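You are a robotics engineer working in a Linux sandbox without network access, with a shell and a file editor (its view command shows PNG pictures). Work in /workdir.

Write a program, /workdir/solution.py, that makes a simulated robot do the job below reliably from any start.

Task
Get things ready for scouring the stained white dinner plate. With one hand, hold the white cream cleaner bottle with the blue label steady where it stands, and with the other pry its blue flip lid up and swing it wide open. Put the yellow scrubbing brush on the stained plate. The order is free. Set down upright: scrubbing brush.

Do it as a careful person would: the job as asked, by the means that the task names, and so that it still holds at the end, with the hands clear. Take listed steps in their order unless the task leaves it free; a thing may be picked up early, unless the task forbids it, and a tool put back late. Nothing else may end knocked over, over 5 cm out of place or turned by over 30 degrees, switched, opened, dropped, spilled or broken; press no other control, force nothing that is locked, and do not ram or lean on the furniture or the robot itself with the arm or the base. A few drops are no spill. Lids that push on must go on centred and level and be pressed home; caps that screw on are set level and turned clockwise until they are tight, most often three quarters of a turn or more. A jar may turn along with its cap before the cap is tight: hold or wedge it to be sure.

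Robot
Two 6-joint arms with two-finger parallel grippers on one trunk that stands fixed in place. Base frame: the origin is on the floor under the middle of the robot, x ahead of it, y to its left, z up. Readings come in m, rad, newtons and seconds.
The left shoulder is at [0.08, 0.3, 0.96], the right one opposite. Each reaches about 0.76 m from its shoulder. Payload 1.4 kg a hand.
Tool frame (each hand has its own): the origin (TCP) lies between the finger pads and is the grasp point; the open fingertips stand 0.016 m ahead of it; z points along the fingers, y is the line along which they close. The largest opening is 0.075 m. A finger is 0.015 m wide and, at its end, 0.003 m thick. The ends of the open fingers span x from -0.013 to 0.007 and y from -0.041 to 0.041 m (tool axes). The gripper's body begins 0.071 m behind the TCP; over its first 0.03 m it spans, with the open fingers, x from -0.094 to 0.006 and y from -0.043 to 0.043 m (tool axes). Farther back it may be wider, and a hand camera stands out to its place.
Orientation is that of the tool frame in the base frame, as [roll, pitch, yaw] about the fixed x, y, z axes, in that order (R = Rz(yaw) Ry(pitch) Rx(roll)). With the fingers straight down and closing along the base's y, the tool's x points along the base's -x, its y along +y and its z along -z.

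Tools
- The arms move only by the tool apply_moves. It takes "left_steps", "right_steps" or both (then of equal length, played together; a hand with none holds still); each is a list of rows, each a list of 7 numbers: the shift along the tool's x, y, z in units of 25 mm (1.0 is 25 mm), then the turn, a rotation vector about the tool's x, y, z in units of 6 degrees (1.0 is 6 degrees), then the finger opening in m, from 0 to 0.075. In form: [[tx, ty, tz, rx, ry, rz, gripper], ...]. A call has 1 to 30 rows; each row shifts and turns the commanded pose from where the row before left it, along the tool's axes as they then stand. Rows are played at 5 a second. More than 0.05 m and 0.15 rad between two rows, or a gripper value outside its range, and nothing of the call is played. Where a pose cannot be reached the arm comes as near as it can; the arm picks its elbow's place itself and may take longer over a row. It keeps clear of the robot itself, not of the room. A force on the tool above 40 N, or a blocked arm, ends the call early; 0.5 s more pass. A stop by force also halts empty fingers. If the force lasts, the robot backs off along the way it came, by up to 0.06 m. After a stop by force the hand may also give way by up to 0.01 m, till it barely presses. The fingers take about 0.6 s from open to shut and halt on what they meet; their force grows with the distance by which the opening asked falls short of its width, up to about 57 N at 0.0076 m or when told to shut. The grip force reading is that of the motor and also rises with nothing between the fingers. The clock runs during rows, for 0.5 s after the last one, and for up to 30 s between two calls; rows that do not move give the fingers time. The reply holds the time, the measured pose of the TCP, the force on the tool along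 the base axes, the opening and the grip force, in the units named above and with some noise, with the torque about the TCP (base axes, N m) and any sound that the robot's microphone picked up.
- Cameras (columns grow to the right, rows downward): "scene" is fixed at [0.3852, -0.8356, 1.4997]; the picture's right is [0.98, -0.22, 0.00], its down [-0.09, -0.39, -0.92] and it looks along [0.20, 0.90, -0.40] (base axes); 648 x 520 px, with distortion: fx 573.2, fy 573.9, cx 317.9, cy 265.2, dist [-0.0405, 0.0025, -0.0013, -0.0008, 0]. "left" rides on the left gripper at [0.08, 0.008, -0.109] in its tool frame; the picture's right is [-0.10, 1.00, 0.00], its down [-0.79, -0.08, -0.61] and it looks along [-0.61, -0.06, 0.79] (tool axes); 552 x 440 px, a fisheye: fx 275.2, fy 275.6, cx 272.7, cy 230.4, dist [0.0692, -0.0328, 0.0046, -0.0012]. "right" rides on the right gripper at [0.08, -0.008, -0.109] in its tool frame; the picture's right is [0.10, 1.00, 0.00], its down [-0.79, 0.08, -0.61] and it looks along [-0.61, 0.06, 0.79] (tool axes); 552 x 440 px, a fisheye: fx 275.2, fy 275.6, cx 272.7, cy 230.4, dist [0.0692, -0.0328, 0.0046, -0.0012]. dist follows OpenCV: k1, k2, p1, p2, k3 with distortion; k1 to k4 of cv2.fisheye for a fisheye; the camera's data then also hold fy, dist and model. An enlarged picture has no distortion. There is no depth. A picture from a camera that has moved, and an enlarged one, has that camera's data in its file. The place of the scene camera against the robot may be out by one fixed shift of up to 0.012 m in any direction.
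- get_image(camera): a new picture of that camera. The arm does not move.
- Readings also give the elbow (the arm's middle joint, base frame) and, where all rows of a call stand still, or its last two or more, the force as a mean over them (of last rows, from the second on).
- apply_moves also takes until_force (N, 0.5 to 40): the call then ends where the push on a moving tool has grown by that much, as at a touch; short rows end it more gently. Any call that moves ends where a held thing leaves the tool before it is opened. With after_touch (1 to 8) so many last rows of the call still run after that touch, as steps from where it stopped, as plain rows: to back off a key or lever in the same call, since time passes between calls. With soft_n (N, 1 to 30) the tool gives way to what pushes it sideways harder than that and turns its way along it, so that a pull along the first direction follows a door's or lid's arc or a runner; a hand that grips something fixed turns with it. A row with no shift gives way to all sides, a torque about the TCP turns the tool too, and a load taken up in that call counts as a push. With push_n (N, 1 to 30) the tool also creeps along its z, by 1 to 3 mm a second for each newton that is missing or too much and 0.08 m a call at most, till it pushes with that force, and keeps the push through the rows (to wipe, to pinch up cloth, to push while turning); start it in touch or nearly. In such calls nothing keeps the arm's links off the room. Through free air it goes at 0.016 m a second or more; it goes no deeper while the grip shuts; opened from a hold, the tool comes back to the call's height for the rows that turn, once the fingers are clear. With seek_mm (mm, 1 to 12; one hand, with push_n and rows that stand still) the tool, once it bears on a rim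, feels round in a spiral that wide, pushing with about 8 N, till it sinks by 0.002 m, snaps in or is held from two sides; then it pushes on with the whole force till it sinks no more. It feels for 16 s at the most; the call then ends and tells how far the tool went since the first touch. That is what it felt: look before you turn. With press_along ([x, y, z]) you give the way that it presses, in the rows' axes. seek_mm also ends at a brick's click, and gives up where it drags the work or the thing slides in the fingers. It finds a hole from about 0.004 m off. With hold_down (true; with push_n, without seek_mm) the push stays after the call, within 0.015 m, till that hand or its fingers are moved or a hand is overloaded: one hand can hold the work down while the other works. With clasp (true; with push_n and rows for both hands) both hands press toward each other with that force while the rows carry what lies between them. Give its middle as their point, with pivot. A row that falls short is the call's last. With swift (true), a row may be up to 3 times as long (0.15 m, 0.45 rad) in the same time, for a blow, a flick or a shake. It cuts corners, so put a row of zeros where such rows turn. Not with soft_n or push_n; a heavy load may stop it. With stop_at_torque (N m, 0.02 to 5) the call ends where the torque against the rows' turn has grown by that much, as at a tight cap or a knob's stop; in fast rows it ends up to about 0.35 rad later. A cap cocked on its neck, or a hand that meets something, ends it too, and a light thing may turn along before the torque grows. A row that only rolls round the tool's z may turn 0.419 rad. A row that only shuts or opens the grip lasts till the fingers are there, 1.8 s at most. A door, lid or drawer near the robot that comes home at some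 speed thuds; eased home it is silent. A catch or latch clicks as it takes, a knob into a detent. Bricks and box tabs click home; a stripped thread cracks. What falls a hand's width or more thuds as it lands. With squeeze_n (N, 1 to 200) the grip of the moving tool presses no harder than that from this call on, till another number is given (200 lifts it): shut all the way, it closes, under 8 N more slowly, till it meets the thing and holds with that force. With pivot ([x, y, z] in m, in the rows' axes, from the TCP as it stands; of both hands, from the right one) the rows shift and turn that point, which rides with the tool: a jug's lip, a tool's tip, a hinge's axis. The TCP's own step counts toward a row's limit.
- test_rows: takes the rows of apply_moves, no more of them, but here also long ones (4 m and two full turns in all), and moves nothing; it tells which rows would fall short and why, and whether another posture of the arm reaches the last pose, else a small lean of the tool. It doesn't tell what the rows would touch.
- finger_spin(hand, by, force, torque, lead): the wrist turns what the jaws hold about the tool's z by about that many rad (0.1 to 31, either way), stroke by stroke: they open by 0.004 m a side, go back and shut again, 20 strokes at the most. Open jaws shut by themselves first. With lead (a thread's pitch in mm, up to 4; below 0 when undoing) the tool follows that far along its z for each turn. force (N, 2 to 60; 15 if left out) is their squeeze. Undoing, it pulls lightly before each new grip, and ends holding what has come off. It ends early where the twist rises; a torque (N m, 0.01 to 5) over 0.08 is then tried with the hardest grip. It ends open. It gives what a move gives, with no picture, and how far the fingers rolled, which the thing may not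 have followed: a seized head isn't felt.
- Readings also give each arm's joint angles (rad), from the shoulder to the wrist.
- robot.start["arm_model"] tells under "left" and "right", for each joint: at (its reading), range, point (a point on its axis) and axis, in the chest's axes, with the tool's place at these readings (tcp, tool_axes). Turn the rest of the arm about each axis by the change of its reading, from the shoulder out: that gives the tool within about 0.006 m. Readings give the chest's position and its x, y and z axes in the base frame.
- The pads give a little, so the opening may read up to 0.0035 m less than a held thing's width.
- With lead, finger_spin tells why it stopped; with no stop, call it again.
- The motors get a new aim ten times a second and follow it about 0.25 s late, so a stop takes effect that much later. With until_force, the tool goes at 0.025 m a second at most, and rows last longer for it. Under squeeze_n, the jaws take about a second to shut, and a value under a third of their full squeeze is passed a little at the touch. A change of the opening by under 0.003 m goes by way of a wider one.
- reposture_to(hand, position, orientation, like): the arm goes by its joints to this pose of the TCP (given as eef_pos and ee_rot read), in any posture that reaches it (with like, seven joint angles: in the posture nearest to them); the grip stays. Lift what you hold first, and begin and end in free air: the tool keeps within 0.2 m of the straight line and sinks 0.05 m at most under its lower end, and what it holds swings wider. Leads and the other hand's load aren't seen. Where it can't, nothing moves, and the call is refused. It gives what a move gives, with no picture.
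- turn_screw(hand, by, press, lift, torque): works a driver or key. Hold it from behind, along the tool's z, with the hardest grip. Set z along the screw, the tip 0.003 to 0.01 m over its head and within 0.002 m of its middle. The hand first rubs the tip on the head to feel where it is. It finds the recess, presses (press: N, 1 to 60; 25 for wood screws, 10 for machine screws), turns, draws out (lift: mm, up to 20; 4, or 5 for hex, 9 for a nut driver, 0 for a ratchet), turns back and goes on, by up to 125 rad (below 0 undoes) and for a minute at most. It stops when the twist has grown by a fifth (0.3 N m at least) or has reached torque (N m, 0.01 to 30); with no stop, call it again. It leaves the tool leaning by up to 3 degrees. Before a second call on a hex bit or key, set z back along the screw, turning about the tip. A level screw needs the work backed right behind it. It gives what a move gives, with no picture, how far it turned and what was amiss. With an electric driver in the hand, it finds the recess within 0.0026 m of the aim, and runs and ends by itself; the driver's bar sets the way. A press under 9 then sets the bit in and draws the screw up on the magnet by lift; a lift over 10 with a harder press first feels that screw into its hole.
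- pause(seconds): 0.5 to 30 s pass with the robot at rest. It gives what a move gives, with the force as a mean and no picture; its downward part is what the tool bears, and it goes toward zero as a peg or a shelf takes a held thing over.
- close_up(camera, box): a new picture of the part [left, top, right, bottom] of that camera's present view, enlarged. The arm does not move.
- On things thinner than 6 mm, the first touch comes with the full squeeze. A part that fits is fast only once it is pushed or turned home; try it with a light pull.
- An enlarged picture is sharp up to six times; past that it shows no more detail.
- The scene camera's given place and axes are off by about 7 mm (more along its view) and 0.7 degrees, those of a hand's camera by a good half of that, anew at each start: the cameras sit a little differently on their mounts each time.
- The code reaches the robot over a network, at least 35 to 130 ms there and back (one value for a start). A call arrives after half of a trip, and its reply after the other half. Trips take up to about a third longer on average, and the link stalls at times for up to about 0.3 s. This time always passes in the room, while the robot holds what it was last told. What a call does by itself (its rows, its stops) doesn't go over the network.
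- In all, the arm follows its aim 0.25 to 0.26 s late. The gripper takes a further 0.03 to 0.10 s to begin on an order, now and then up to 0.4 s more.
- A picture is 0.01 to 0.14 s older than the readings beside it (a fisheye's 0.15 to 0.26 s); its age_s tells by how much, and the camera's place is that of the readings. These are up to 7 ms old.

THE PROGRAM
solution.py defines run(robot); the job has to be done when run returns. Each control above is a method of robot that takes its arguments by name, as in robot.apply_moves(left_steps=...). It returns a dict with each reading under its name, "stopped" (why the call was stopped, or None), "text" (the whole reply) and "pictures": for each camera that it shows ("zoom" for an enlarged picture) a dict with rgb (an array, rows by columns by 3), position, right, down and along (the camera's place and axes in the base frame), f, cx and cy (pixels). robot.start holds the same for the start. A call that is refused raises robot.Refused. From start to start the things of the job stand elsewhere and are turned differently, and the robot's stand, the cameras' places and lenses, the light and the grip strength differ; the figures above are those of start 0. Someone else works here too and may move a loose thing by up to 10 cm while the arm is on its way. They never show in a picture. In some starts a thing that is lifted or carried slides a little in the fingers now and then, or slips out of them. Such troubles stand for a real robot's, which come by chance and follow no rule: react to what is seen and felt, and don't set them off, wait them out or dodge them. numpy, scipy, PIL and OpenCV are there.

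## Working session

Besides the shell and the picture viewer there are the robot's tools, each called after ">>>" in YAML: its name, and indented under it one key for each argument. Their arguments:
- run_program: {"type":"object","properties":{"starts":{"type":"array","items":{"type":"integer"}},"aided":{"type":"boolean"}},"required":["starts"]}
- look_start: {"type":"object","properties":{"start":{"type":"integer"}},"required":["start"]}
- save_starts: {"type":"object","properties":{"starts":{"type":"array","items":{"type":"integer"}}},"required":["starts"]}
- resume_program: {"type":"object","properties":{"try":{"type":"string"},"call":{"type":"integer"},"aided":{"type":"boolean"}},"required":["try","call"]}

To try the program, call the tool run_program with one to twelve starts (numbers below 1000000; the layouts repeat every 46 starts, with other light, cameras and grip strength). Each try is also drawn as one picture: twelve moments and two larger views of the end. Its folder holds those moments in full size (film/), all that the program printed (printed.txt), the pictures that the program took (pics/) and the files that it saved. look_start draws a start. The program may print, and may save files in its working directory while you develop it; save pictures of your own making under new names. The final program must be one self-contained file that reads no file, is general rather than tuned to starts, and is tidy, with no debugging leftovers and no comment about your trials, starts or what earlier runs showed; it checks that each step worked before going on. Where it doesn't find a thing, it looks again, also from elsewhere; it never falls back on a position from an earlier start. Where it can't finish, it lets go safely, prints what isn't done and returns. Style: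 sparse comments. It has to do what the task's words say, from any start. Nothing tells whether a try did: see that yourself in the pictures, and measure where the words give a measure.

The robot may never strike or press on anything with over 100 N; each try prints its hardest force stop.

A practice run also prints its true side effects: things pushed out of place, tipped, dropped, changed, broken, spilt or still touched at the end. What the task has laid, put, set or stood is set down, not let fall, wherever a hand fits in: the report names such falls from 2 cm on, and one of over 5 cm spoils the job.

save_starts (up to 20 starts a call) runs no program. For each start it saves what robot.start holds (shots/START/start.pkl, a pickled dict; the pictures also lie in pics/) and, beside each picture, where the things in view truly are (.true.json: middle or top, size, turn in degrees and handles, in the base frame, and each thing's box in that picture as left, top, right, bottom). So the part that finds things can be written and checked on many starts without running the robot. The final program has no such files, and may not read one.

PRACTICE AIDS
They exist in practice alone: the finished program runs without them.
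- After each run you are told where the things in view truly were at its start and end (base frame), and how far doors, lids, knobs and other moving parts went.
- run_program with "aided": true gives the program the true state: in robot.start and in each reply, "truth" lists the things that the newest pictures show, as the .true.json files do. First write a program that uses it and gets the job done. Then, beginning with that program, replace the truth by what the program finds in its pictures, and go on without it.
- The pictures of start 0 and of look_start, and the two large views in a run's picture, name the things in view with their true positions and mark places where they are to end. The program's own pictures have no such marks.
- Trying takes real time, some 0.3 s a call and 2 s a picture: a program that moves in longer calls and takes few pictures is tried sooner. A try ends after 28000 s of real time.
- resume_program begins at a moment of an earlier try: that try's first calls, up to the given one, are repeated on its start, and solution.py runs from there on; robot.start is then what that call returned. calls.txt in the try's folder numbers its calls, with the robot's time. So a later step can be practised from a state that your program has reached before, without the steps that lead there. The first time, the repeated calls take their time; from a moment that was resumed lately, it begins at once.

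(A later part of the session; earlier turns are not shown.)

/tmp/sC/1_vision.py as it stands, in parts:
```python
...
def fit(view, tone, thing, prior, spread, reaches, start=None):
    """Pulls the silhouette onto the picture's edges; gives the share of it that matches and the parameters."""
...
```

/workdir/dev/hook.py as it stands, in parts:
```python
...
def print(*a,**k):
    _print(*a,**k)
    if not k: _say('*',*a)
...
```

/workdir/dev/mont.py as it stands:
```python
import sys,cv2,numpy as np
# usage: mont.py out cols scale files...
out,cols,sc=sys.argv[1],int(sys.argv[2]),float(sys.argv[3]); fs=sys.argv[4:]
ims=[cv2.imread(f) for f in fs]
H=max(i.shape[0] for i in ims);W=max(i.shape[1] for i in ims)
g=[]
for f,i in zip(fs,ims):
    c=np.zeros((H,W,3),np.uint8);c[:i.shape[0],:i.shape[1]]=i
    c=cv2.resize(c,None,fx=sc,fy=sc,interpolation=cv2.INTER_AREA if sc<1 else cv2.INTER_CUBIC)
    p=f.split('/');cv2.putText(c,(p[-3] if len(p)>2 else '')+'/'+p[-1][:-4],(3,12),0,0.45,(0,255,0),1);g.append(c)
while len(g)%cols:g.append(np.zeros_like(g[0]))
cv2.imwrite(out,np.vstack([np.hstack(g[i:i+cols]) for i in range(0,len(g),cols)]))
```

```bash
cd /workdir; python dev/sum.py 070 | cut -c1-1000; echo; awk '/plan hold/{exit} {print}' runs/070_start1313/dbg.txt | cut -c1-190 | head -90
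```

```text
1085(27) |brush 6.6 -1 h173 t15 r-24 w60 J26 |centre 1.8 -1 h180 t16 r0 w60 J26 |hold 30.0 |hold 30.0 |hold 30.0 |hold 30.0 |hold 18.2 -1 h108 t-26 r0 z-34 J45 |hold 30.0 |hold 18.2 -1 h108 t-26 r0 z-34 * the bottle is too far for the right hand |hold 14.7 -1 h120 t-26 r0 z-34 J45 |hold 18.1 -1 h108 t-26 r0 z-34 J53 0/0 J39 23/24 J40 39/40 38/40 J40 60/62 61/62 J38 81/81 80/81 J36 101/99 J35 120/113 116/113 J36 125/124 J38 143/141 J40 152/147 S149/148 J45 S149/148
1185(35) |brush 5.1 1 h0 t25 r0 w60 J25 |brush 1.2 -1 h0 t25 r0 w60 J26 |hold 10.9 -1 h14 t12 r0 z-110 J49 0/0 J39 24/24 25/24 J40 53/51 45/46 39/46 38/46 J40 63/78 64/78 69/78 75/78 76/78 J38 103/109 105/110 106/110 J40 123/137 124/140 125/140 J40 150/150 S150/150
1302(14) |brush 2.4 -1 h-4 t20 r-12 w60 J26 |hold 7.7 -1 h180 t12 r0 z-107 J45 0/0 J39 23/24 22/24 J40 44/45 45/45 46/45 J40 67/66 66/66 J40 93/90 92/90 91/90 J40 108/113 J40 133/137 J40 146/150 S149/150
1313(25) |brush 6.8 -1 h-12 t16 r-36 w60 11Brq0.23 14Brq0.38 15Brq0.39 * the brush has been moved |brush 93.8 -1 h-30 t48 r-24 w60 * the brush or the plate is out of reach |brush 83.2 -1 h-30 t48 r-24 w60 * the brush or the plate is out of reach |brush 29.0 -1 h-30 t48 r-24 w60 J25 |brush 14.7 -1 h10 t13 r36 w60 J24 |brush 24.2 -1 h12 t16 r36 w60 * the brush has been moved |brush 27.8 -1 h12 t16 r36 w60 * the brush has been moved |brush 27.6 -1 h12 t16 r36 w60 J0 * the fingers missed the brush |right inf * the brush or the plate is out of reach |hold 17.9 -1 h-36 t-26 r0 z-34 J49 0/0 J39 22/21 21/21 J40 35/42 40/42 J40 60/62 56/62 J40 77/81 75/81 J40 98/103 100/103 J41 127/126 128/126 J40 142/139 141/139 J40 151/150 S148/150 * Not done: the brush does not stand on the plate.
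1315(27) |brush 6.1 -1 h173 t15 r-24 w60 J26 |centre 1.2 -1 h180 t16 r0 w60 J26 |hold 30.0 |hold 30.0 |hold 30.0 |hold 21.9 -1 h108 t-26 r0 z-34 |hold 14.9 -1 h120 t-26 r0 z-34 J45 |hold 18.3 -1 h108 t-26 r0 z-34 * the bottle is too far for the right hand |hold 14.3 -1 h120 t-26 r0 z-34 J45 |hold 14.9 -1 h120 t-26 r0 z-34 * the bottle is too far for the right hand |hold 13.8 -1 h132 t-26 r0 z-34 J45 |hold 14.3 -1 h120 t-26 r0 z-34 J44 0/0 J39 12/11 13/11 J39 34/35 33/35 J40 53/55 54/55 J40 70/76 72/76 74/76 J39 100/98 101/98 J38 111/108 110/108 J38 133/128 130/128 J39 151/146 S148/146 J45 S147/147
1321(33) |brush 5.3 -1 h-169 t23 r24 w60 J26 |centre 0.1 -1 h180 t25 r0 w60 J26 |hold 27.4 -1 h96 t-26 r0 z-34 J39 0/0 J39 34/34 35/34 J40 68/70 67/70 J37 105/107 107/107 106/107 J36 135/129 132/129 J38 152/144 S144/144
1323(35) |brush 5.2 1 h0 t25 r0 w60 J26 |brush 1.2 -1 h0 t25 r0 w60 J26 |hold 12.3 -1 h14 t12 r0 z-110 J49 0/0 J39 22/25 26/25 25/25 J40 51/50 50/50 49/50 J40 82/81 81/81 J39 112/111 111/111 110/111 J39 135/134 134/134 J40 150/147 S148/147
1326(38) |brush 6.8 -1 h180 t37 r0 w60 J26 |brush 3.1 1 h4 t20 r12 w60 J26 |hold 30.0 |hold 13.8 -1 h48 t-26 r0 z-34 J51 0/0 J39 40/37 39/37 J40 62/70 67/70 68/70 J39 95/94 94/94 93/94 J39 118/116 117/116 J40 141/139 J40 152/149 47Boq0.43 S148/149
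1328(40) |brush 1.2 -1 h180 t25 r0 w60 J25 |hold 30.0 |hold 19.8 -1 h108 t-26 r0 z-34 J39 0/0 J39 23/22 22/22 J40 42/41 39/41 J40 72/74 73/74 J38 97/94 95/94 J37 113/108 112/109 J37 128/125 126/125 J38 150/142 S146/142
1330(42) |brush 0.3 -1 h0 t30 r0 w60 J26 |hold 7.4 1 h0 t4 r0 z-89 J45 0/0 J39 23/25 22/25 11/25 10/25 J39 44/47 47/47 49/47 J40 61/71 66/71 67/71 J40 87/91 J40 114/115 J40 133/134 J40 140/141 J40 160/146 S153/146
1340(6) |brush 1.6 -1 h180 t25 r0 w60 J25 |hold 8.6 1 h173 t4 r0 z-89 J46 0/0 J39 14/22 16/22 17/49 47/49 46/14 11/14 7/9 J39 26/33 29/33 33/33 J40 64/66 67/66 66/66 J40 95/95 94/95 J40 134/132 136/132 J40 154/147 S153/147
1341(7) |brush 6.8 1 h0 t30 r0 w60 J25 |brush 3.6 -1 h0 t20 r0 w60 15Brq0.21 16Brq0.23 17Brq0.25 18Brq0.2 19Brq0.29 20Brq0.44 21Brq0.19 22Brq0.29 * the right hand does not see the brush where it was |brush 4.5 -1 h8 t18 r24 w60 J26 |hold 14.0 1 h-7 t12 r0 z-107 J46 0/0 J39 22/25 23/25 J40 46/49 49/49 J40 68/70 69/70 J40 78/81 J40 94/94 J40 102/104 J40 112/116 110/116 J40 119/123 J40 133/133 133/145 J39 !c351   ['right : row 1 (row 1: the arm is stretched; short by 0.0 m and 0.07 rad)'] 132/140 J42 !c362   ['right : row 1 (row 1: the arm is stretched; short by 0.0 m and 0.07 rad)'] 142/147 140/147 J39 153/150 S150/150 151/150

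  mount left [ 3.9  5.9 -1.6]
  mount right [-2.4  2.   1.2]
fit01 c12 Plate q0.47 [741 572 890|-1.5 0.7 8.2] true [820 -159 900|0.0 0.0 -90.0] S 0.04
fit02 c13 Plate q0.46 [782 -79 936|1.0 3.1 -4.0] true [820 -159 900|0.0 0.0 -90.0] S 0.04
fit03 c14 Plate q0.36 [313 640 901|-0.4 1.0 -0.6] true [820 -159 900|0.0 0.0 -90.0] S 0.04
fit04 c16 Plate q0.51 [361 441 910|-2.9 6.1 -1.4] true [820 -159 900|0.0 0.0 -90.0] H 0.04
fit05 c17 Plate q0.57 [758 584 900|1.0 2.1 7.6] true [820 -159 900|0.0 0.0 -90.0] H 0.04
fit06 c18 Plate q0.69 [827 -172 928|-0.3 -1.4 -0.9] true [820 -159 900|0.0 0.0 -90.0] H 0.04
fit07 c20 Bottle q0.80 [633 203 1121|-0.0 0.4 82.6|-0] true [621 212 1106|0.0 0.0 84.0|-0] S 0.04
fit08 c22 Brush q0.94 [627 -109 918|0.1 1.3 89.5|0] true [623 -103 900|0.0 0.0 89.0] S 0.04
plan brush 6.8 -1 h-12 t16 r-36 w60 [807 -175 911|0.0 0.0 19.5|0]
fit09 c25 Brush q0.95 [634 -118 916|-0.1 0.8 89.1|0] true [623 -103 900|0.0 0.0 89.0] S 0.11
fit10 c27 Brush q0.97 [564 -187 917|-0.0 0.5 93.4|0] true [556 -176 900|0.0 0.0 94.0] S 0.11
fit11 c29 Brush q0.23 [574 -82 894|-1.5 -0.5 242.6|0] true [556 -176 900|0.0 0.0 94.0] H 0.04
fit12 c29 Brush q0.62 [529 -210 917|-0.6 -1.6 56.7|105] true [556 -176 900|0.0 0.0 94.0] H 0.04
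fit13 c29 Brush q0.49 [532 -107 895|6.0 -2.3 83.6|-106] true [556 -176 900|0.0 0.0 94.0] H 0.04
fit14 c29 Brush q0.38 [568 -118 911|6.9 -2.3 263.3|80] true [556 -176 900|0.0 0.0 94.0] H 0.04
fit15 c29 Brush q0.39 [565 -106 908|1.9 0.4 87.8|-80] true [556 -176 900|0.0 0.0 94.0] H 0.04
fit16 c29 Brush q0.48 [553 -96 898|-1.7 1.7 288.5|25] true [556 -176 900|0.0 0.0 94.0] H 0.04
fit17 c29 Brush q0.46 [551 -108 897|-3.1 3.0 102.6|-25] true [556 -176 900|0.0 0.0 94.0] H 0.04
fit18 c30 Brush q0.90 [549 -169 901|0.5 -0.1 92.2|-0] true [556 -176 900|0.0 0.0 94.0] H 0.04
* the brush has been moved
fit19 c35 Plate q0.81 [893 -256 896|0.9 -0.5 -0.3] true [820 -159 900|0.0 0.0 -90.0] S 0.04
fit20 c37 Bottle q0.81 [633 203 1126|-0.1 0.3 82.6|-0] true [621 212 1106|0.0 0.0 84.0|-0] S 0.04
fit21 c39 Brush q0.22 [606 -143 911|0.4 -0.8 60.6|-0] true [556 -176 900|0.0 0.0 94.0] S 0.04
fit22 c39 Brush q0.27 [652 -230 906|3.4 0.5 197.9|105] true [556 -176 900|0.0 0.0 94.0] S 0.04
fit23 c39 Brush q0.31 [656 -242 902|1.4 1.5 238.1|-106] true [556 -176 900|0.0 0.0 94.0] S 0.04
fit24 c39 Brush q0.34 [623 -193 914|1.4 0.7 319.9|80] true [556 -176 900|0.0 0.0 94.0] S 0.04
fit25 c39 Brush q0.38 [618 -199 902|5.0 0.8 133.7|-80] true [556 -176 900|0.0 0.0 94.0] S 0.04
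fit26 c39 Brush q0.28 [590 -157 916|-1.5 3.5 235.5|25] true [556 -176 900|0.0 0.0 94.0] S 0.04
fit27 c39 Brush q0.30 [617 -185 904|7.3 1.5 81.6|-25] true [556 -176 900|0.0 0.0 94.0] S 0.04
fit28 c40 Brush q0.95 [560 -181 923|0.1 1.0 93.6|0] true [556 -176 900|0.0 0.0 94.0] S 0.04
plan brush 93.8 -1 h-30 t48 r-24 w60 [567 -179 900|0.0 0.0 33.6|0]
* the brush or the plate is out of reach
fit29 c42 Plate q0.79 [887 -248 902|0.8 -0.4 -0.1] true [820 -159 900|0.0 0.0 -90.0] S 0.04
fit30 c44 Bottle q0.81 [633 203 1124|-0.0 0.4 82.6|-0] true [621 212 1106|0.0 0.0 84.0|-0] S 0.04
fit31 c46 Brush q0.95 [560 -181 921|0.1 0.9 93.7|0] true [556 -176 900|0.0 0.0 94.0] S 0.04
plan brush 83.2 -1 h-30 t48 r-24 w60 [567 -179 900|0.0 0.0 33.7|0]
* the brush or the plate is out of reach
fit32 c48 Plate q0.79 [883 -242 902|0.8 -0.4 -0.7] true [820 -159 900|0.0 0.0 -90.0] S 0.04
fit33 c50 Bottle q0.80 [633 203 1122|-0.0 0.4 82.6|-0] true [621 212 1106|0.0 0.0 84.0|-0] S 0.04
fit34 c52 Brush q0.96 [558 -179 920|0.1 1.0 93.7|0] true [556 -176 900|0.0 0.0 94.0] S 0.04
plan brush 29.0 -1 h-30 t48 r-24 w60 [550 -179 900|0.0 0.0 3.7|0]
fit35 c55 Brush q0.96 [564 -188 917|0.0 0.6 93.5|0] true [556 -176 900|0.0 0.0 94.0] S 0.11
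fit36 c57 Brush q0.96 [564 -187 917|0.0 0.6 93.5|0] true [556 -176 900|0.0 0.0 94.0] S 0.11
fit37 c58 Brush q0.96 [558 -174 906|0.1 -0.8 91.7|0] true [556 -176 900|0.0 0.0 94.0] H 0.05
  settle right 2 [-1.3  0.3  1. ] [ 0.1 -0.3 -0.1] stretch [ 1. -1.  5.] F [5.1, -1.6, 2.4] 
fit38 c63 Brush q0.95 [558 -175 906|0.5 -1.1 91.6|-0] true [556 -176 900|0.0 0.0 94.0] H 0.015
  settle right 2 [-1.1 -0.9 -0.7] [ 0.  -0.3 -0.3] stretch [ 2. -0. -2.] F [-2.8, -0.6, -1.2] 
fit39 c68 Brush q0.96 [557 -174 906|0.4 -0.8 91.6|0] true [556 -176 900|0.0 0.0 94.0] H 0.015
  settle right 3 [-0.2  1.5  0. ] [-0.3 -0.1 -0.3] stretch [ 4. -1.  5.] F [0.4, -1.0, -1.1] 
  c75 jaws right (0, 200) 0.0254 [ 0.2 -1.2 -0. ] [ 0.3  0.  -0.1]
  carry [0, -1, -7, -3, -2, 7, 1, 0, 2]
  settle right 2 [-0.6  1.  -0.3] [-0.1 -0.2  0.2] stretch [ 4. -2. 11.] F [0.4, -0.5, -2.5] 
fit40 c89 Brush q0.84 [557 -192 975|2.2 1.9 4.7|0] true [547 -179 955|2.0 0.0 5.0] S 0.05
  settle right 2 [-0.7  0.2 -0.5] [ 0.2 -0.2 -0.1] stretch [ 4. -1.  8.] F [-1.4, -0.9, -4.2] 
  lower 9 [-2.9 -5.2 -1.9] [ 1.2 -1.1  0.1] 0.0245
fit41 c107 Plate q0.80 [881 -241 900|0.8 -0.3 -0.5] true [820 -159 900|0.0 0.0 -90.0] S 0.04
fit42 c109 Bottle q0.80 [633 204 1122|-0.1 0.4 82.6|-0] true [621 212 1106|0.0 0.0 84.0|-0] S 0.04
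fit43 c111 Brush q0.94 [543 -168 919|0.8 0.4 3.5|0] true [541 -167 900|0.0 0.0 5.0] S 0.04
plan brush 14.7 -1 h10 t13 r36 w60 [832 -244 911|0.0 0.0 -5.9|0]
fit44 c114 Brush q0.94 [551 -179 916|0.6 0.1 4.5|0] true [541 -167 900|0.0 0.0 5.0] S 0.11
fit45 c116 Brush q0.94 [551 -180 916|0.5 0.1 4.6|0] true [541 -167 900|0.0 0.0 5.0] S 0.11
fit46 c117 Brush q0.88 [543 -162 919|2.3 -1.1 3.8|0] true [541 -167 900|0.0 0.0 5.0] H 0.05
  settle right 2 [ 0.9 -1.4  0.2] [ 0.1  0.2 -0.2] stretch [3. 1. 3.] F [-0.1, 0.6, -1.6] 
fit47 c122 Brush q0.85 [543 -162 918|4.8 -0.9 3.6|0] true [541 -167 900|0.0 0.0 5.0] H 0.015
  settle right 1 [0.5 1.4 0.3] [-0.2 -0.3  0.1] stretch [ 3. -1.  3.] F [-0.2, 0.5, 0.0] 
fit48 c125 Brush q0.90 [543 -163 916|4.0 -0.9 3.2|0] true [541 -167 900|0.0 0.0 5.0] H 0.015
  settle right 1 [ 0.9 -1.3  0.2] [0.2 0.3 0. ] stretch [ 3. -0.  5.] F [0.3, 0.1, -0.7] 
  c128 jaws right (0, 200) 0.0244 [-0.9  2.   0.2] [-0.3 -0.3  0.1]
  carry [-20, -1, 4, -1, 1, 0, 0, -1, 8]
  settle right 3 [-3.7  2.6 -2.5] [-0.6 -0.9 -0.2] stretch [ 5. -0. 19.] F [4.4, 0.5, 0.7] 
fit49 c144 Plate q0.64 [881 -240 900|0.8 -0.3 17.4] true [820 -159 900|0.0 0.0 -90.0] S 0.11
fit50 c145 Brush q0.84 [825 -243 982|-0.2 0.0 -11.9|-0] true [827 -246 959|2.0 0.0 -10.0] S 0.05
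  settle right 3 [ 5.9 -5.4 -3.9] [ 0.   0.3 -0. ] stretch [ 3. -0. 30.] F [2.2, 0.6, -1.8] TOUCH
  lower 6 [-2.5  1.9  2.1] [-1.3 -1.6  0.1] 0.0244
fit51 c162 Plate q0.61 [886 -247 898|0.7 -0.4 -0.9] true [820 -159 900|0.0 0.0 -90.0] S 0.04
fit52 c163 Plate q0.47 [724 598 908|-0.1 0.6 2.2] true [820 -159 900|0.0 0.0 -90.0] S 0.04
fit53 c164 Plate q0.60 [884 -244 899|0.7 -0.4 -0.6] true [820 -159 900|0.0 0.0 -90.0] S 0.04
fit54 c165 Plate q0.36 [374 725 882|-0.4 1.6 4.9] true [820 -159 900|0.0 0.0 -90.0] S 0.04
fit55 c167 Plate q0.73 [826 -169 929|-0.3 -1.4 -1.9] true [820 -159 900|0.0 0.0 -90.0] H 0.04
fit56 c169 Bottle q0.80 [633 203 1123|-0.0 0.4 82.6|-0] true [621 212 1106|0.0 0.0 84.0|-0] S 0.04
fit57 c171 Brush q0.94 [839 -247 942|-7.4 -0.3 345.2|-0] true [833 -235 913|8.0 0.0 -14.0] S 0.04
plan brush 24.2 -1 h12 t16 r36 w60 [567 -179 900|0.0 0.0 375.2|0]
fit58 c174 Brush q0.96 [857 -269 936|-7.8 -0.8 346.5|-0] true [833 -235 913|8.0 0.0 -14.0] S 0.11
fit59 c176 Brush q0.95 [845 -240 944|-6.8 -2.4 344.9|0] true [833 -235 913|8.0 0.0 -14.0] H 0.04
* the brush has been moved
fit60 c181 Plate q0.60 [896 -260 896|0.9 -0.5 -0.1] true [820 -159 900|0.0 0.0 -90.0] S 0.04
fit61 c182 Plate q0.48 [741 569 902|-0.9 0.6 5.6] true [820 -159 900|0.0 0.0 -90.0] S 0.04
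fit62 c183 Plate q0.38 [370 726 886|-0.5 1.8 6.3] true [820 -159 900|0.0 0.0 -90.0] S 0.04
```

View /workdir/runs/070_start1313/film.png

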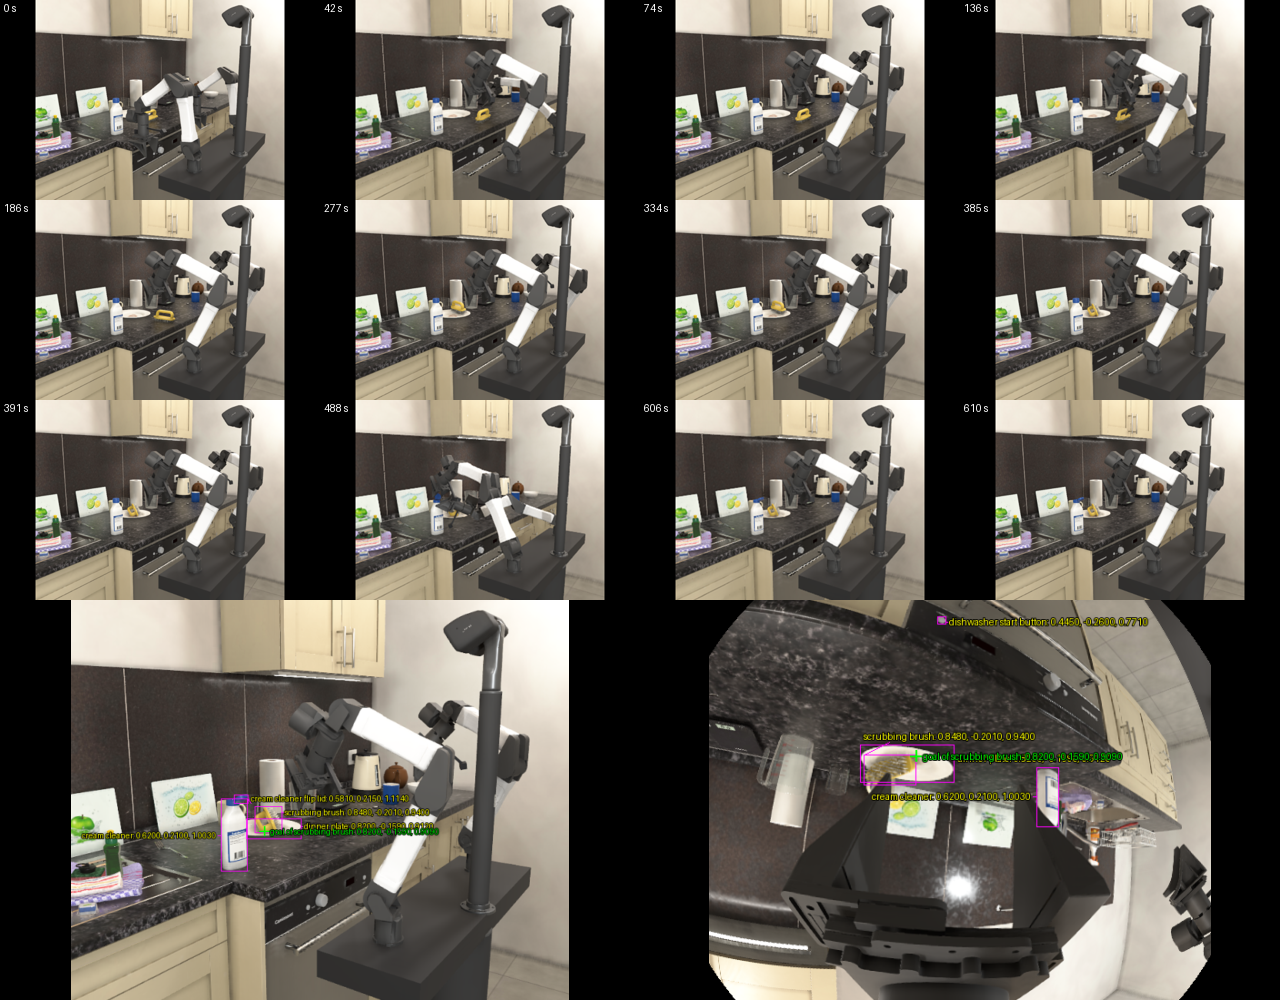

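```bash
cd /workdir; d=runs/070_start1313; python dev/mont.py dev/m.png 2 1 $d/fit02.jpg $d/fit19.jpg $d/fit06.jpg $d/fit51.jpg; ls $d/pics | head -30
```

```text
000_left.json
000_left.png
000_right.json
000_right.png
000_scene.json
000_scene.png
004_left.json
004_left.png
005_zoom.json
005_zoom.png
010_right.json
010_right.png
011_zoom.json
011_zoom.png
014_scene.json
014_scene.png
015_zoom.json
015_zoom.png
016_zoom.json
016_zoom.png
017_zoom.json
017_zoom.png
018_left.json
018_left.png
019_zoom.json
019_zoom.png
020_zoom.json
020_zoom.png
021_zoom.json
021_zoom.png
```

View /workdir/dev/m.png

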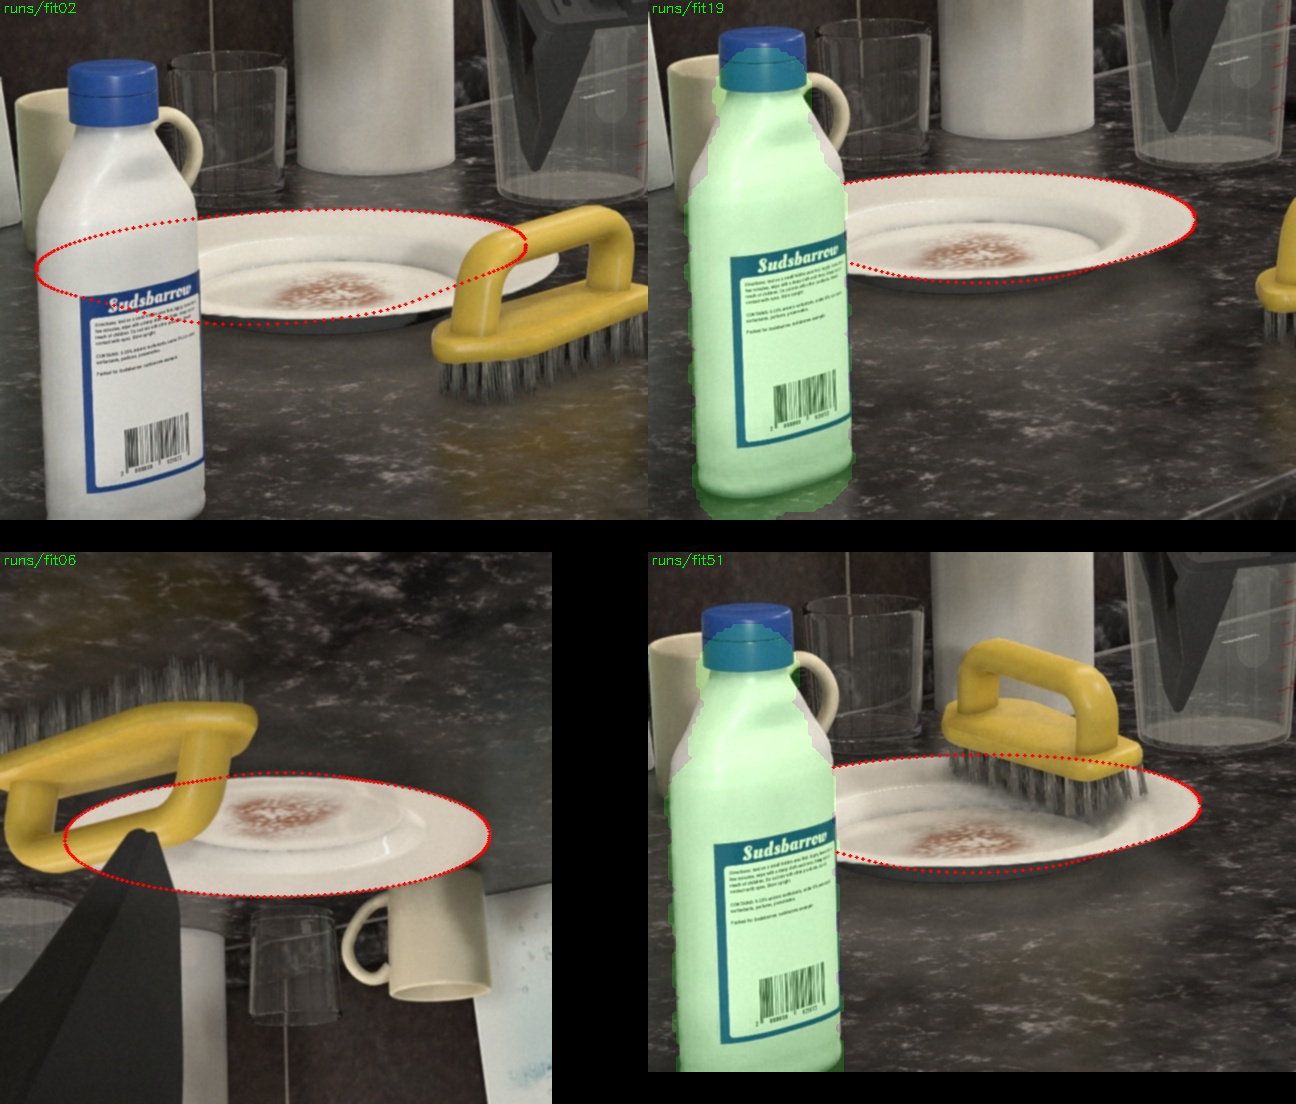

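```bash
cd /workdir; cat > dev/t78.py <<'E'
import re,glob,numpy as np
R=[]
for f in sorted(glob.glob('runs/05[4-9]*_start*/dbg.txt')+glob.glob('runs/0[67]*_start*/dbg.txt')):
    s=int(f.split('start')[1].split('/')[0])
    for l in open(f):
        m=re.match(r'fit(\d+) c(\d+) (\w+) q([\d.]+) \[(.*?)\] true \[(.*?)\] ([SH]) 0.04$',l.strip())
        if m:
            a=np.array(m[5].split('|')[0].split(),float);t=np.array(m[6].split('|')[0].split(),float)
            R.append((m[3],m[7],float(m[4]),np.linalg.norm((a-t)[:2]),(a-t),f[5:-8],s%46,m[1]))
for th in('Plate','Brush','Bottle'):
    for c in 'SH':
        for lo,hi in((.45,.55),(.55,.62),(.62,.75),(.75,.85),(.85,1.1)):
            e=[r[3] for r in R if r[0]==th and r[1]==c and lo<r[2]<=hi and r[3]<200]
            if e: print(th,c,lo,len(e),np.percentile(e,[50,90,99,100]).round())
print()
for r in R:
    if r[0]=='Plate' and r[3]<200 and r[2]>0.45 and (r[1]=='H' or r[3]>25 ) and '070_start1313' not in r[5]: print(r[1],r[2],r[4],*r[5:])
E
python dev/t78.py
```

```text
Plate S 0.45 9 [22. 39. 84. 89.]
Plate S 0.55 22 [ 14. 132. 143. 143.]
Plate S 0.62 66 [ 12.  20. 129. 133.]
Plate S 0.75 151 [ 12.  25. 108. 121.]
Plate S 0.85 221 [ 9. 19. 29. 30.]
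Plate H 0.45 5 [60. 71. 77. 78.]
Plate H 0.62 11 [12. 17. 29. 31.]
Plate H 0.75 4 [7. 7. 8. 8.]
Plate H 0.85 1 [8. 8. 8. 8.]
Brush S 0.45 280 [ 44.  78. 126. 144.]
Brush S 0.55 213 [ 30.  58. 115. 132.]
Brush S 0.62 157 [ 21.  51. 126. 134.]
Brush S 0.75 23 [ 10.  39. 110. 110.]
Brush S 0.85 394 [10. 21. 30. 37.]
Brush H 0.45 61 [ 51. 110. 171. 177.]
Brush H 0.55 64 [ 66. 127. 187. 188.]
Brush H 0.62 100 [ 22.  77. 121. 130.]
Brush H 0.75 76 [14. 33. 42. 52.]
Brush H 0.85 52 [10. 29. 53. 53.]
Bottle S 0.55 2 [19. 19. 19. 19.]
Bottle S 0.62 34 [16. 26. 32. 33.]
Bottle S 0.75 358 [12. 26. 34. 35.]
Bottle S 0.85 60 [13. 14. 17. 19.]
Bottle H 0.62 1 [7. 7. 7. 7.]

H 0.7 [-19. -24. -21.] 055_start227 43 15
S 0.95 [ 25. -16.  25.] 059_start346 24 01
S 0.95 [ 25. -16.   0.] 059_start346 24 09
S 0.95 [ 24. -16.   0.] 059_start346 24 39
S 0.76 [ 24. -16.   0.] 059_start346 24 64
S 0.76 [ 25. -15.   0.] 059_start346 24 72
S 0.76 [ 25. -15.   0.] 059_start346 24 96
S 0.55 [-15.  22.   8.] 060_start577 25 36
H 0.67 [ 7. -7. 25.] 060_start577 25 40
H 0.65 [ 7. -7. 26.] 060_start577 25 52
H 0.68 [ 8. -6. 25.] 060_start577 25 103
S 0.97 [  6. -28.  21.] 065_start999 33 01
S 0.76 [  6. -28.   0.] 065_start999 33 11
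S 0.76 [  6. -28.   0.] 065_start999 33 42
S 0.86 [-15.  21.  11.] 066_start1096 38 01
H 0.51 [-44. -28.  -3.] 069_start1185 35 201
H 0.55 [-12. -77. -20.] 069_start1185 35 203
H 0.52 [-46. -27.  -2.] 069_start1185 35 204
H 0.84 [ -3.  -7. -20.] 069_start1185 35 205
S 0.58 [-5. 27.  7.] 069_start1185 35 214
S 0.57 [-5. 27.  7.] 069_start1185 35 215
H 0.49 [-60.  -5.   8.] 069_start1185 35 218
H 0.51 [-60.  -4.   8.] 069_start1185 35 220
H 0.86 [ -3.  -7. -19.] 069_start1185 35 222
H 0.65 [16. -5. 15.] 069_start1188 38 23
H 0.66 [16. -4. 15.] 069_start1188 38 41
H 0.67 [14. -7. 15.] 069_start1188 38 74
H 0.77 [ 7. -1. 12.] 069_start1223 27 15
H 0.78 [ 7.  0. 11.] 069_start1223 27 27
H 0.78 [ 7.  0. 11.] 069_start1223 27 39
```

```bash
cd /workdir; awk '/plan hold/{exit} {print}' runs/069_start1185/dbg.txt | grep -E "0\.04$|plan|\*" | cut -c1-150 | head -70
```

```text
fit01 c12 Plate q0.77 [773 -282 916|0.2 -0.1 -0.4] true [770 -293 900|0.0 0.0 -90.0] S 0.04
fit02 c14 Bottle q0.88 [617 1 1099|-0.3 -0.6 -6.9|-0] true [616 -5 1106|0.0 0.0 -10.0|-0] S 0.04
fit03 c16 Brush q0.97 [493 -227 894|-0.2 -0.0 288.0|-0] true [490 -231 900|0.0 0.0 -72.0] S 0.04
plan brush 5.1 1 h0 t25 r0 w60 [513 -227 900|0.0 0.0 318.0|0]
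fit06 c23 Brush q0.38 [550 -235 902|0.2 0.2 263.6|-0] true [580 -237 900|0.0 0.0 -69.0] H 0.04
fit07 c23 Brush q0.63 [579 -215 919|2.4 3.7 281.4|105] true [580 -237 900|0.0 0.0 -69.0] H 0.04
fit08 c23 Brush q0.56 [554 -202 940|2.5 -7.8 283.9|-105] true [580 -237 900|0.0 0.0 -69.0] H 0.04
fit09 c23 Brush q0.60 [537 -198 927|-5.6 4.1 98.8|80] true [580 -237 900|0.0 0.0 -69.0] H 0.04
fit10 c23 Brush q0.59 [551 -233 920|0.6 -3.9 282.1|-80] true [580 -237 900|0.0 0.0 -69.0] H 0.04
fit11 c23 Brush q0.70 [573 -238 891|0.8 -4.6 105.9|25] true [580 -237 900|0.0 0.0 -69.0] H 0.04
fit12 c23 Brush q0.64 [573 -251 892|1.9 -1.9 285.7|-25] true [580 -237 900|0.0 0.0 -69.0] H 0.04
fit13 c24 Brush q0.95 [580 -236 897|1.3 0.5 287.9|-0] true [580 -237 900|0.0 0.0 -69.0] H 0.04
* the brush has been moved
fit14 c29 Plate q0.76 [773 -282 900|0.2 -0.1 -0.6] true [770 -293 900|0.0 0.0 -90.0] S 0.04
fit15 c31 Bottle q0.89 [617 2 1099|-0.4 -0.6 -6.8|-0] true [616 -5 1106|0.0 0.0 -10.0|-0] S 0.04
fit16 c33 Brush q0.23 [538 -180 899|-1.3 2.5 162.0|0] true [580 -237 900|0.0 0.0 -69.0] S 0.04
fit17 c33 Brush q0.28 [524 -235 903|-3.7 5.5 192.9|106] true [580 -237 900|0.0 0.0 -69.0] S 0.04
fit18 c33 Brush q0.28 [535 -195 908|-2.0 -2.8 -1.9|-106] true [580 -237 900|0.0 0.0 -69.0] S 0.04
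fit19 c33 Brush q0.36 [539 -174 906|2.3 2.8 112.1|80] true [580 -237 900|0.0 0.0 -69.0] S 0.04
fit20 c33 Brush q0.28 [531 -224 901|3.3 -2.6 236.2|-80] true [580 -237 900|0.0 0.0 -69.0] S 0.04
fit21 c33 Brush q0.32 [538 -170 896|0.2 2.2 140.3|25] true [580 -237 900|0.0 0.0 -69.0] S 0.04
fit22 c33 Brush q0.26 [521 -166 903|2.5 2.8 337.8|-25] true [580 -237 900|0.0 0.0 -69.0] S 0.04
fit23 c34 Brush q0.94 [583 -230 896|-0.0 0.0 291.1|-0] true [580 -237 900|0.0 0.0 -69.0] S 0.04
plan brush 5.2 -1 h24 t29 r36 w60 [763 -282 911|0.0 0.0 -18.5|0]
fit31 c86 Plate q0.64 [773 -282 900|0.2 -0.0 -0.7] true [770 -293 900|0.0 0.0 -90.0] S 0.04
fit32 c88 Bottle q0.89 [617 2 1099|-0.3 -0.6 -6.9|-0] true [616 -5 1106|0.0 0.0 -10.0|-0] S 0.04
fit33 c90 Brush q0.78 [771 -280 902|1.4 -0.3 340.9|0] true [767 -289 906|0.0 0.0 -19.0] S 0.04
fit34 c90 Brush q0.62 [778 -302 916|1.7 7.6 143.1|106] true [767 -289 906|0.0 0.0 -19.0] S 0.04
fit35 c90 Brush q0.68 [759 -256 938|6.0 11.5 330.7|-105] true [767 -289 906|0.0 0.0 -19.0] S 0.04
fit36 c90 Brush q0.71 [777 -257 923|-12.0 18.7 329.6|80] true [767 -289 906|0.0 0.0 -19.0] S 0.04
fit37 c90 Brush q0.65 [772 -248 925|-3.1 6.5 156.9|-80] true [767 -289 906|0.0 0.0 -19.0] S 0.04
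fit38 c90 Brush q0.77 [766 -290 898|-20.9 11.4 338.2|25] true [767 -289 906|0.0 0.0 -19.0] S 0.04
fit39 c90 Brush q0.63 [761 -266 907|9.0 -1.7 339.9|-25] true [767 -289 906|0.0 0.0 -19.0] S 0.04
```

```bash
cd /workdir; awk '/plan hold/{p=1} p' runs/069_start1185/dbg.txt | grep -E "0\.04$|plan|\*" | grep -vE "\|-?(10[56]|80|25)\] true" | cut -c1-150 | head -50; d=runs/069_start1185; python dev/mont.py dev/m.png 3 0.66 $d/fit31.jpg $d/fit33.jpg $d/fit198.jpg $d/fit199.jpg $d/fit205.jpg $d/fit214.jpg
```

```text
plan hold 9.5 -1 h7 t4 r0 z-89
fit90 c342 Plate q0.67 [773 -282 900|0.2 -0.0 -0.5] true [770 -293 900|0.0 0.0 -90.0] S 0.04
fit91 c344 Bottle q0.81 [603 34 1109|-1.2 -0.6 6.1|153] true [606 11 1106|0.0 0.0 5.0|150] S 0.04
fit93 c347 Brush q0.83 [771 -280 902|1.4 -0.2 340.8|-0] true [767 -289 906|0.0 0.0 -19.0] S 0.04
fit99 c378 Plate q0.66 [773 -282 900|0.2 -0.0 -0.6] true [770 -293 900|0.0 0.0 -90.0] S 0.04
fit100 c380 Bottle q0.86 [624 -5 1100|-0.4 -0.6 -3.7|151] true [623 -13 1106|0.0 0.0 -7.0|150] S 0.04
fit102 c383 Brush q0.70 [771 -279 903|1.4 -0.3 341.0|-0] true [767 -289 906|0.0 0.0 -19.0] S 0.04
fit109 c384 Brush q0.70 [771 -279 903|1.4 -0.2 340.9|0] true [767 -289 906|0.0 0.0 -19.0] S 0.04
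fit116 c386 Brush q0.95 [733 -327 896|0.6 1.6 -22.9|-0] true [767 -289 906|0.0 0.0 -19.0] H 0.04
plan brush 1.2 -1 h0 t25 r0 w60 [763 -282 911|0.0 0.0 1.5|0]
fit124 c439 Plate q0.68 [771 -281 900|0.3 -0.0 -0.3] true [769 -293 900|0.0 0.0 -90.0] S 0.04
fit125 c441 Bottle q0.86 [623 -3 1100|-0.7 -0.6 356.0|150] true [623 -13 1106|0.0 0.0 -7.0|150] S 0.04
fit127 c444 Brush q0.68 [769 -279 903|1.6 0.6 5.9|0] true [766 -289 906|0.0 0.0 7.0] S 0.04
fit134 c445 Brush q0.69 [769 -279 903|1.5 0.5 6.0|0] true [766 -289 906|0.0 0.0 7.0] S 0.04
fit141 c447 Brush q0.90 [729 -326 897|0.7 2.0 2.2|0] true [766 -289 906|0.0 0.0 7.0] H 0.04
plan brush 1.2 -1 h0 t25 r0 w60 [761 -281 911|0.0 0.0 1.5|0]
fit149 c503 Plate q0.69 [771 -281 900|0.3 -0.0 -0.4] true [768 -293 900|0.0 0.0 -90.0] S 0.04
fit150 c505 Bottle q0.87 [624 -4 1100|-0.6 -0.6 356.0|150] true [623 -13 1106|0.0 0.0 -7.0|150] S 0.04
fit152 c508 Brush q0.68 [769 -279 903|1.6 0.6 5.4|0] true [766 -290 906|0.0 0.0 6.0] S 0.04
fit159 c509 Brush q0.69 [769 -280 902|1.6 0.3 6.0|0] true [766 -290 906|0.0 0.0 6.0] S 0.04
fit166 c511 Brush q0.88 [730 -329 897|0.8 2.0 361.8|0] true [766 -290 906|0.0 0.0 6.0] H 0.04
plan brush 1.2 -1 h0 t25 r0 w60 [771 -281 911|0.0 0.0 1.6|0]
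fit174 c565 Plate q0.67 [771 -281 900|0.3 -0.0 -0.0] true [768 -293 900|0.0 0.0 -90.0] S 0.04
fit175 c567 Bottle q0.87 [624 -5 1100|-0.6 -0.6 -3.6|150] true [623 -13 1106|0.0 0.0 -7.0|150] S 0.04
fit177 c570 Brush q0.71 [774 -278 903|1.6 0.6 5.2|0] true [771 -288 906|0.0 0.0 6.0] S 0.04
fit184 c571 Brush q0.71 [774 -277 903|1.6 0.7 4.9|0] true [771 -288 906|0.0 0.0 6.0] S 0.04
fit191 c573 Brush q0.83 [735 -326 897|0.7 2.0 1.8|0] true [771 -288 906|0.0 0.0 6.0] H 0.04
plan centre 0.0 -1 h0 t25 r0 w60 [771 -281 911|0.0 0.0 1.5|0]
fit197 c607 Plate q0.57 [809 -262 901|0.2 0.1 0.5] true [807 -276 900|0.0 0.0 -83.0] S 0.04
fit198 c608 Plate q0.18 [244 -849 905|-0.2 0.0 3.2] true [807 -276 900|0.0 0.0 -83.0] S 0.04
fit199 c609 Plate q0.35 [247 -388 946|0.1 1.1 2.1] true [807 -276 900|0.0 0.0 -83.0] S 0.04
fit200 c610 Plate q0.32 [263 -449 905|0.3 0.1 2.6] true [807 -276 900|0.0 0.0 -83.0] S 0.04
fit201 c612 Plate q0.51 [763 -304 897|0.7 1.7 0.3] true [807 -276 900|0.0 0.0 -83.0] H 0.04
fit202 c613 Plate q0.52 [662 520 931|-2.3 0.4 3.0] true [807 -276 900|0.0 0.0 -83.0] H 0.04
fit203 c614 Plate q0.55 [795 -353 880|-0.3 1.4 -2.1] true [807 -276 900|0.0 0.0 -83.0] H 0.04
fit204 c615 Plate q0.52 [761 -303 898|0.8 1.6 -1.8] true [807 -276 900|0.0 0.0 -83.0] H 0.04
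fit205 c617 Plate q0.84 [804 -283 880|0.8 2.4 1.7] true [807 -276 900|0.0 0.0 -83.0] H 0.04
fit206 c619 Bottle q0.87 [624 -4 1099|-0.6 -0.6 356.0|150] true [623 -13 1106|0.0 0.0 -7.0|150] S 0.04
fit208 c622 Brush q0.92 [812 -247 901|1.6 0.9 2.9|0] true [809 -257 906|0.0 0.0 4.0] S 0.04
plan centre 0.1 -1 h0 t20 r0 w60 [804 -283 911|0.0 0.0 1.3|0]
fit214 c656 Plate q0.58 [797 -252 907|0.4 0.3 0.9] true [802 -279 900|0.0 0.0 -81.0] S 0.04
fit215 c657 Plate q0.57 [797 -252 907|0.4 0.3 -0.5] true [802 -279 900|0.0 0.0 -81.0] S 0.04
fit216 c658 Plate q0.24 [258 -869 901|1.0 -0.3 5.6] true [802 -279 900|0.0 0.0 -81.0] S 0.04
fit217 c659 Plate q0.33 [247 -386 945|-0.1 1.4 1.0] true [802 -279 900|0.0 0.0 -81.0] S 0.04
fit218 c661 Plate q0.49 [742 -284 908|1.5 1.0 -3.6] true [802 -279 900|0.0 0.0 -81.0] H 0.04
fit219 c662 Plate q0.52 [663 520 930|-1.9 0.2 9.4] true [802 -279 900|0.0 0.0 -81.0] H 0.04
fit220 c663 Plate q0.51 [742 -283 908|1.6 1.0 -3.7] true [802 -279 900|0.0 0.0 -81.0] H 0.04
fit221 c664 Plate q0.38 [664 -164 945|1.3 3.8 -1.6] true [802 -279 900|0.0 0.0 -81.0] H 0.04
fit222 c666 Plate q0.86 [799 -286 881|0.8 2.4 1.1] true [802 -279 900|0.0 0.0 -81.0] H 0.04
fit223 c668 Bottle q0.87 [624 -4 1091|-0.5 -0.6 356.2|150] true [623 -13 1106|0.0 0.0 -7.0|150] S 0.04
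```

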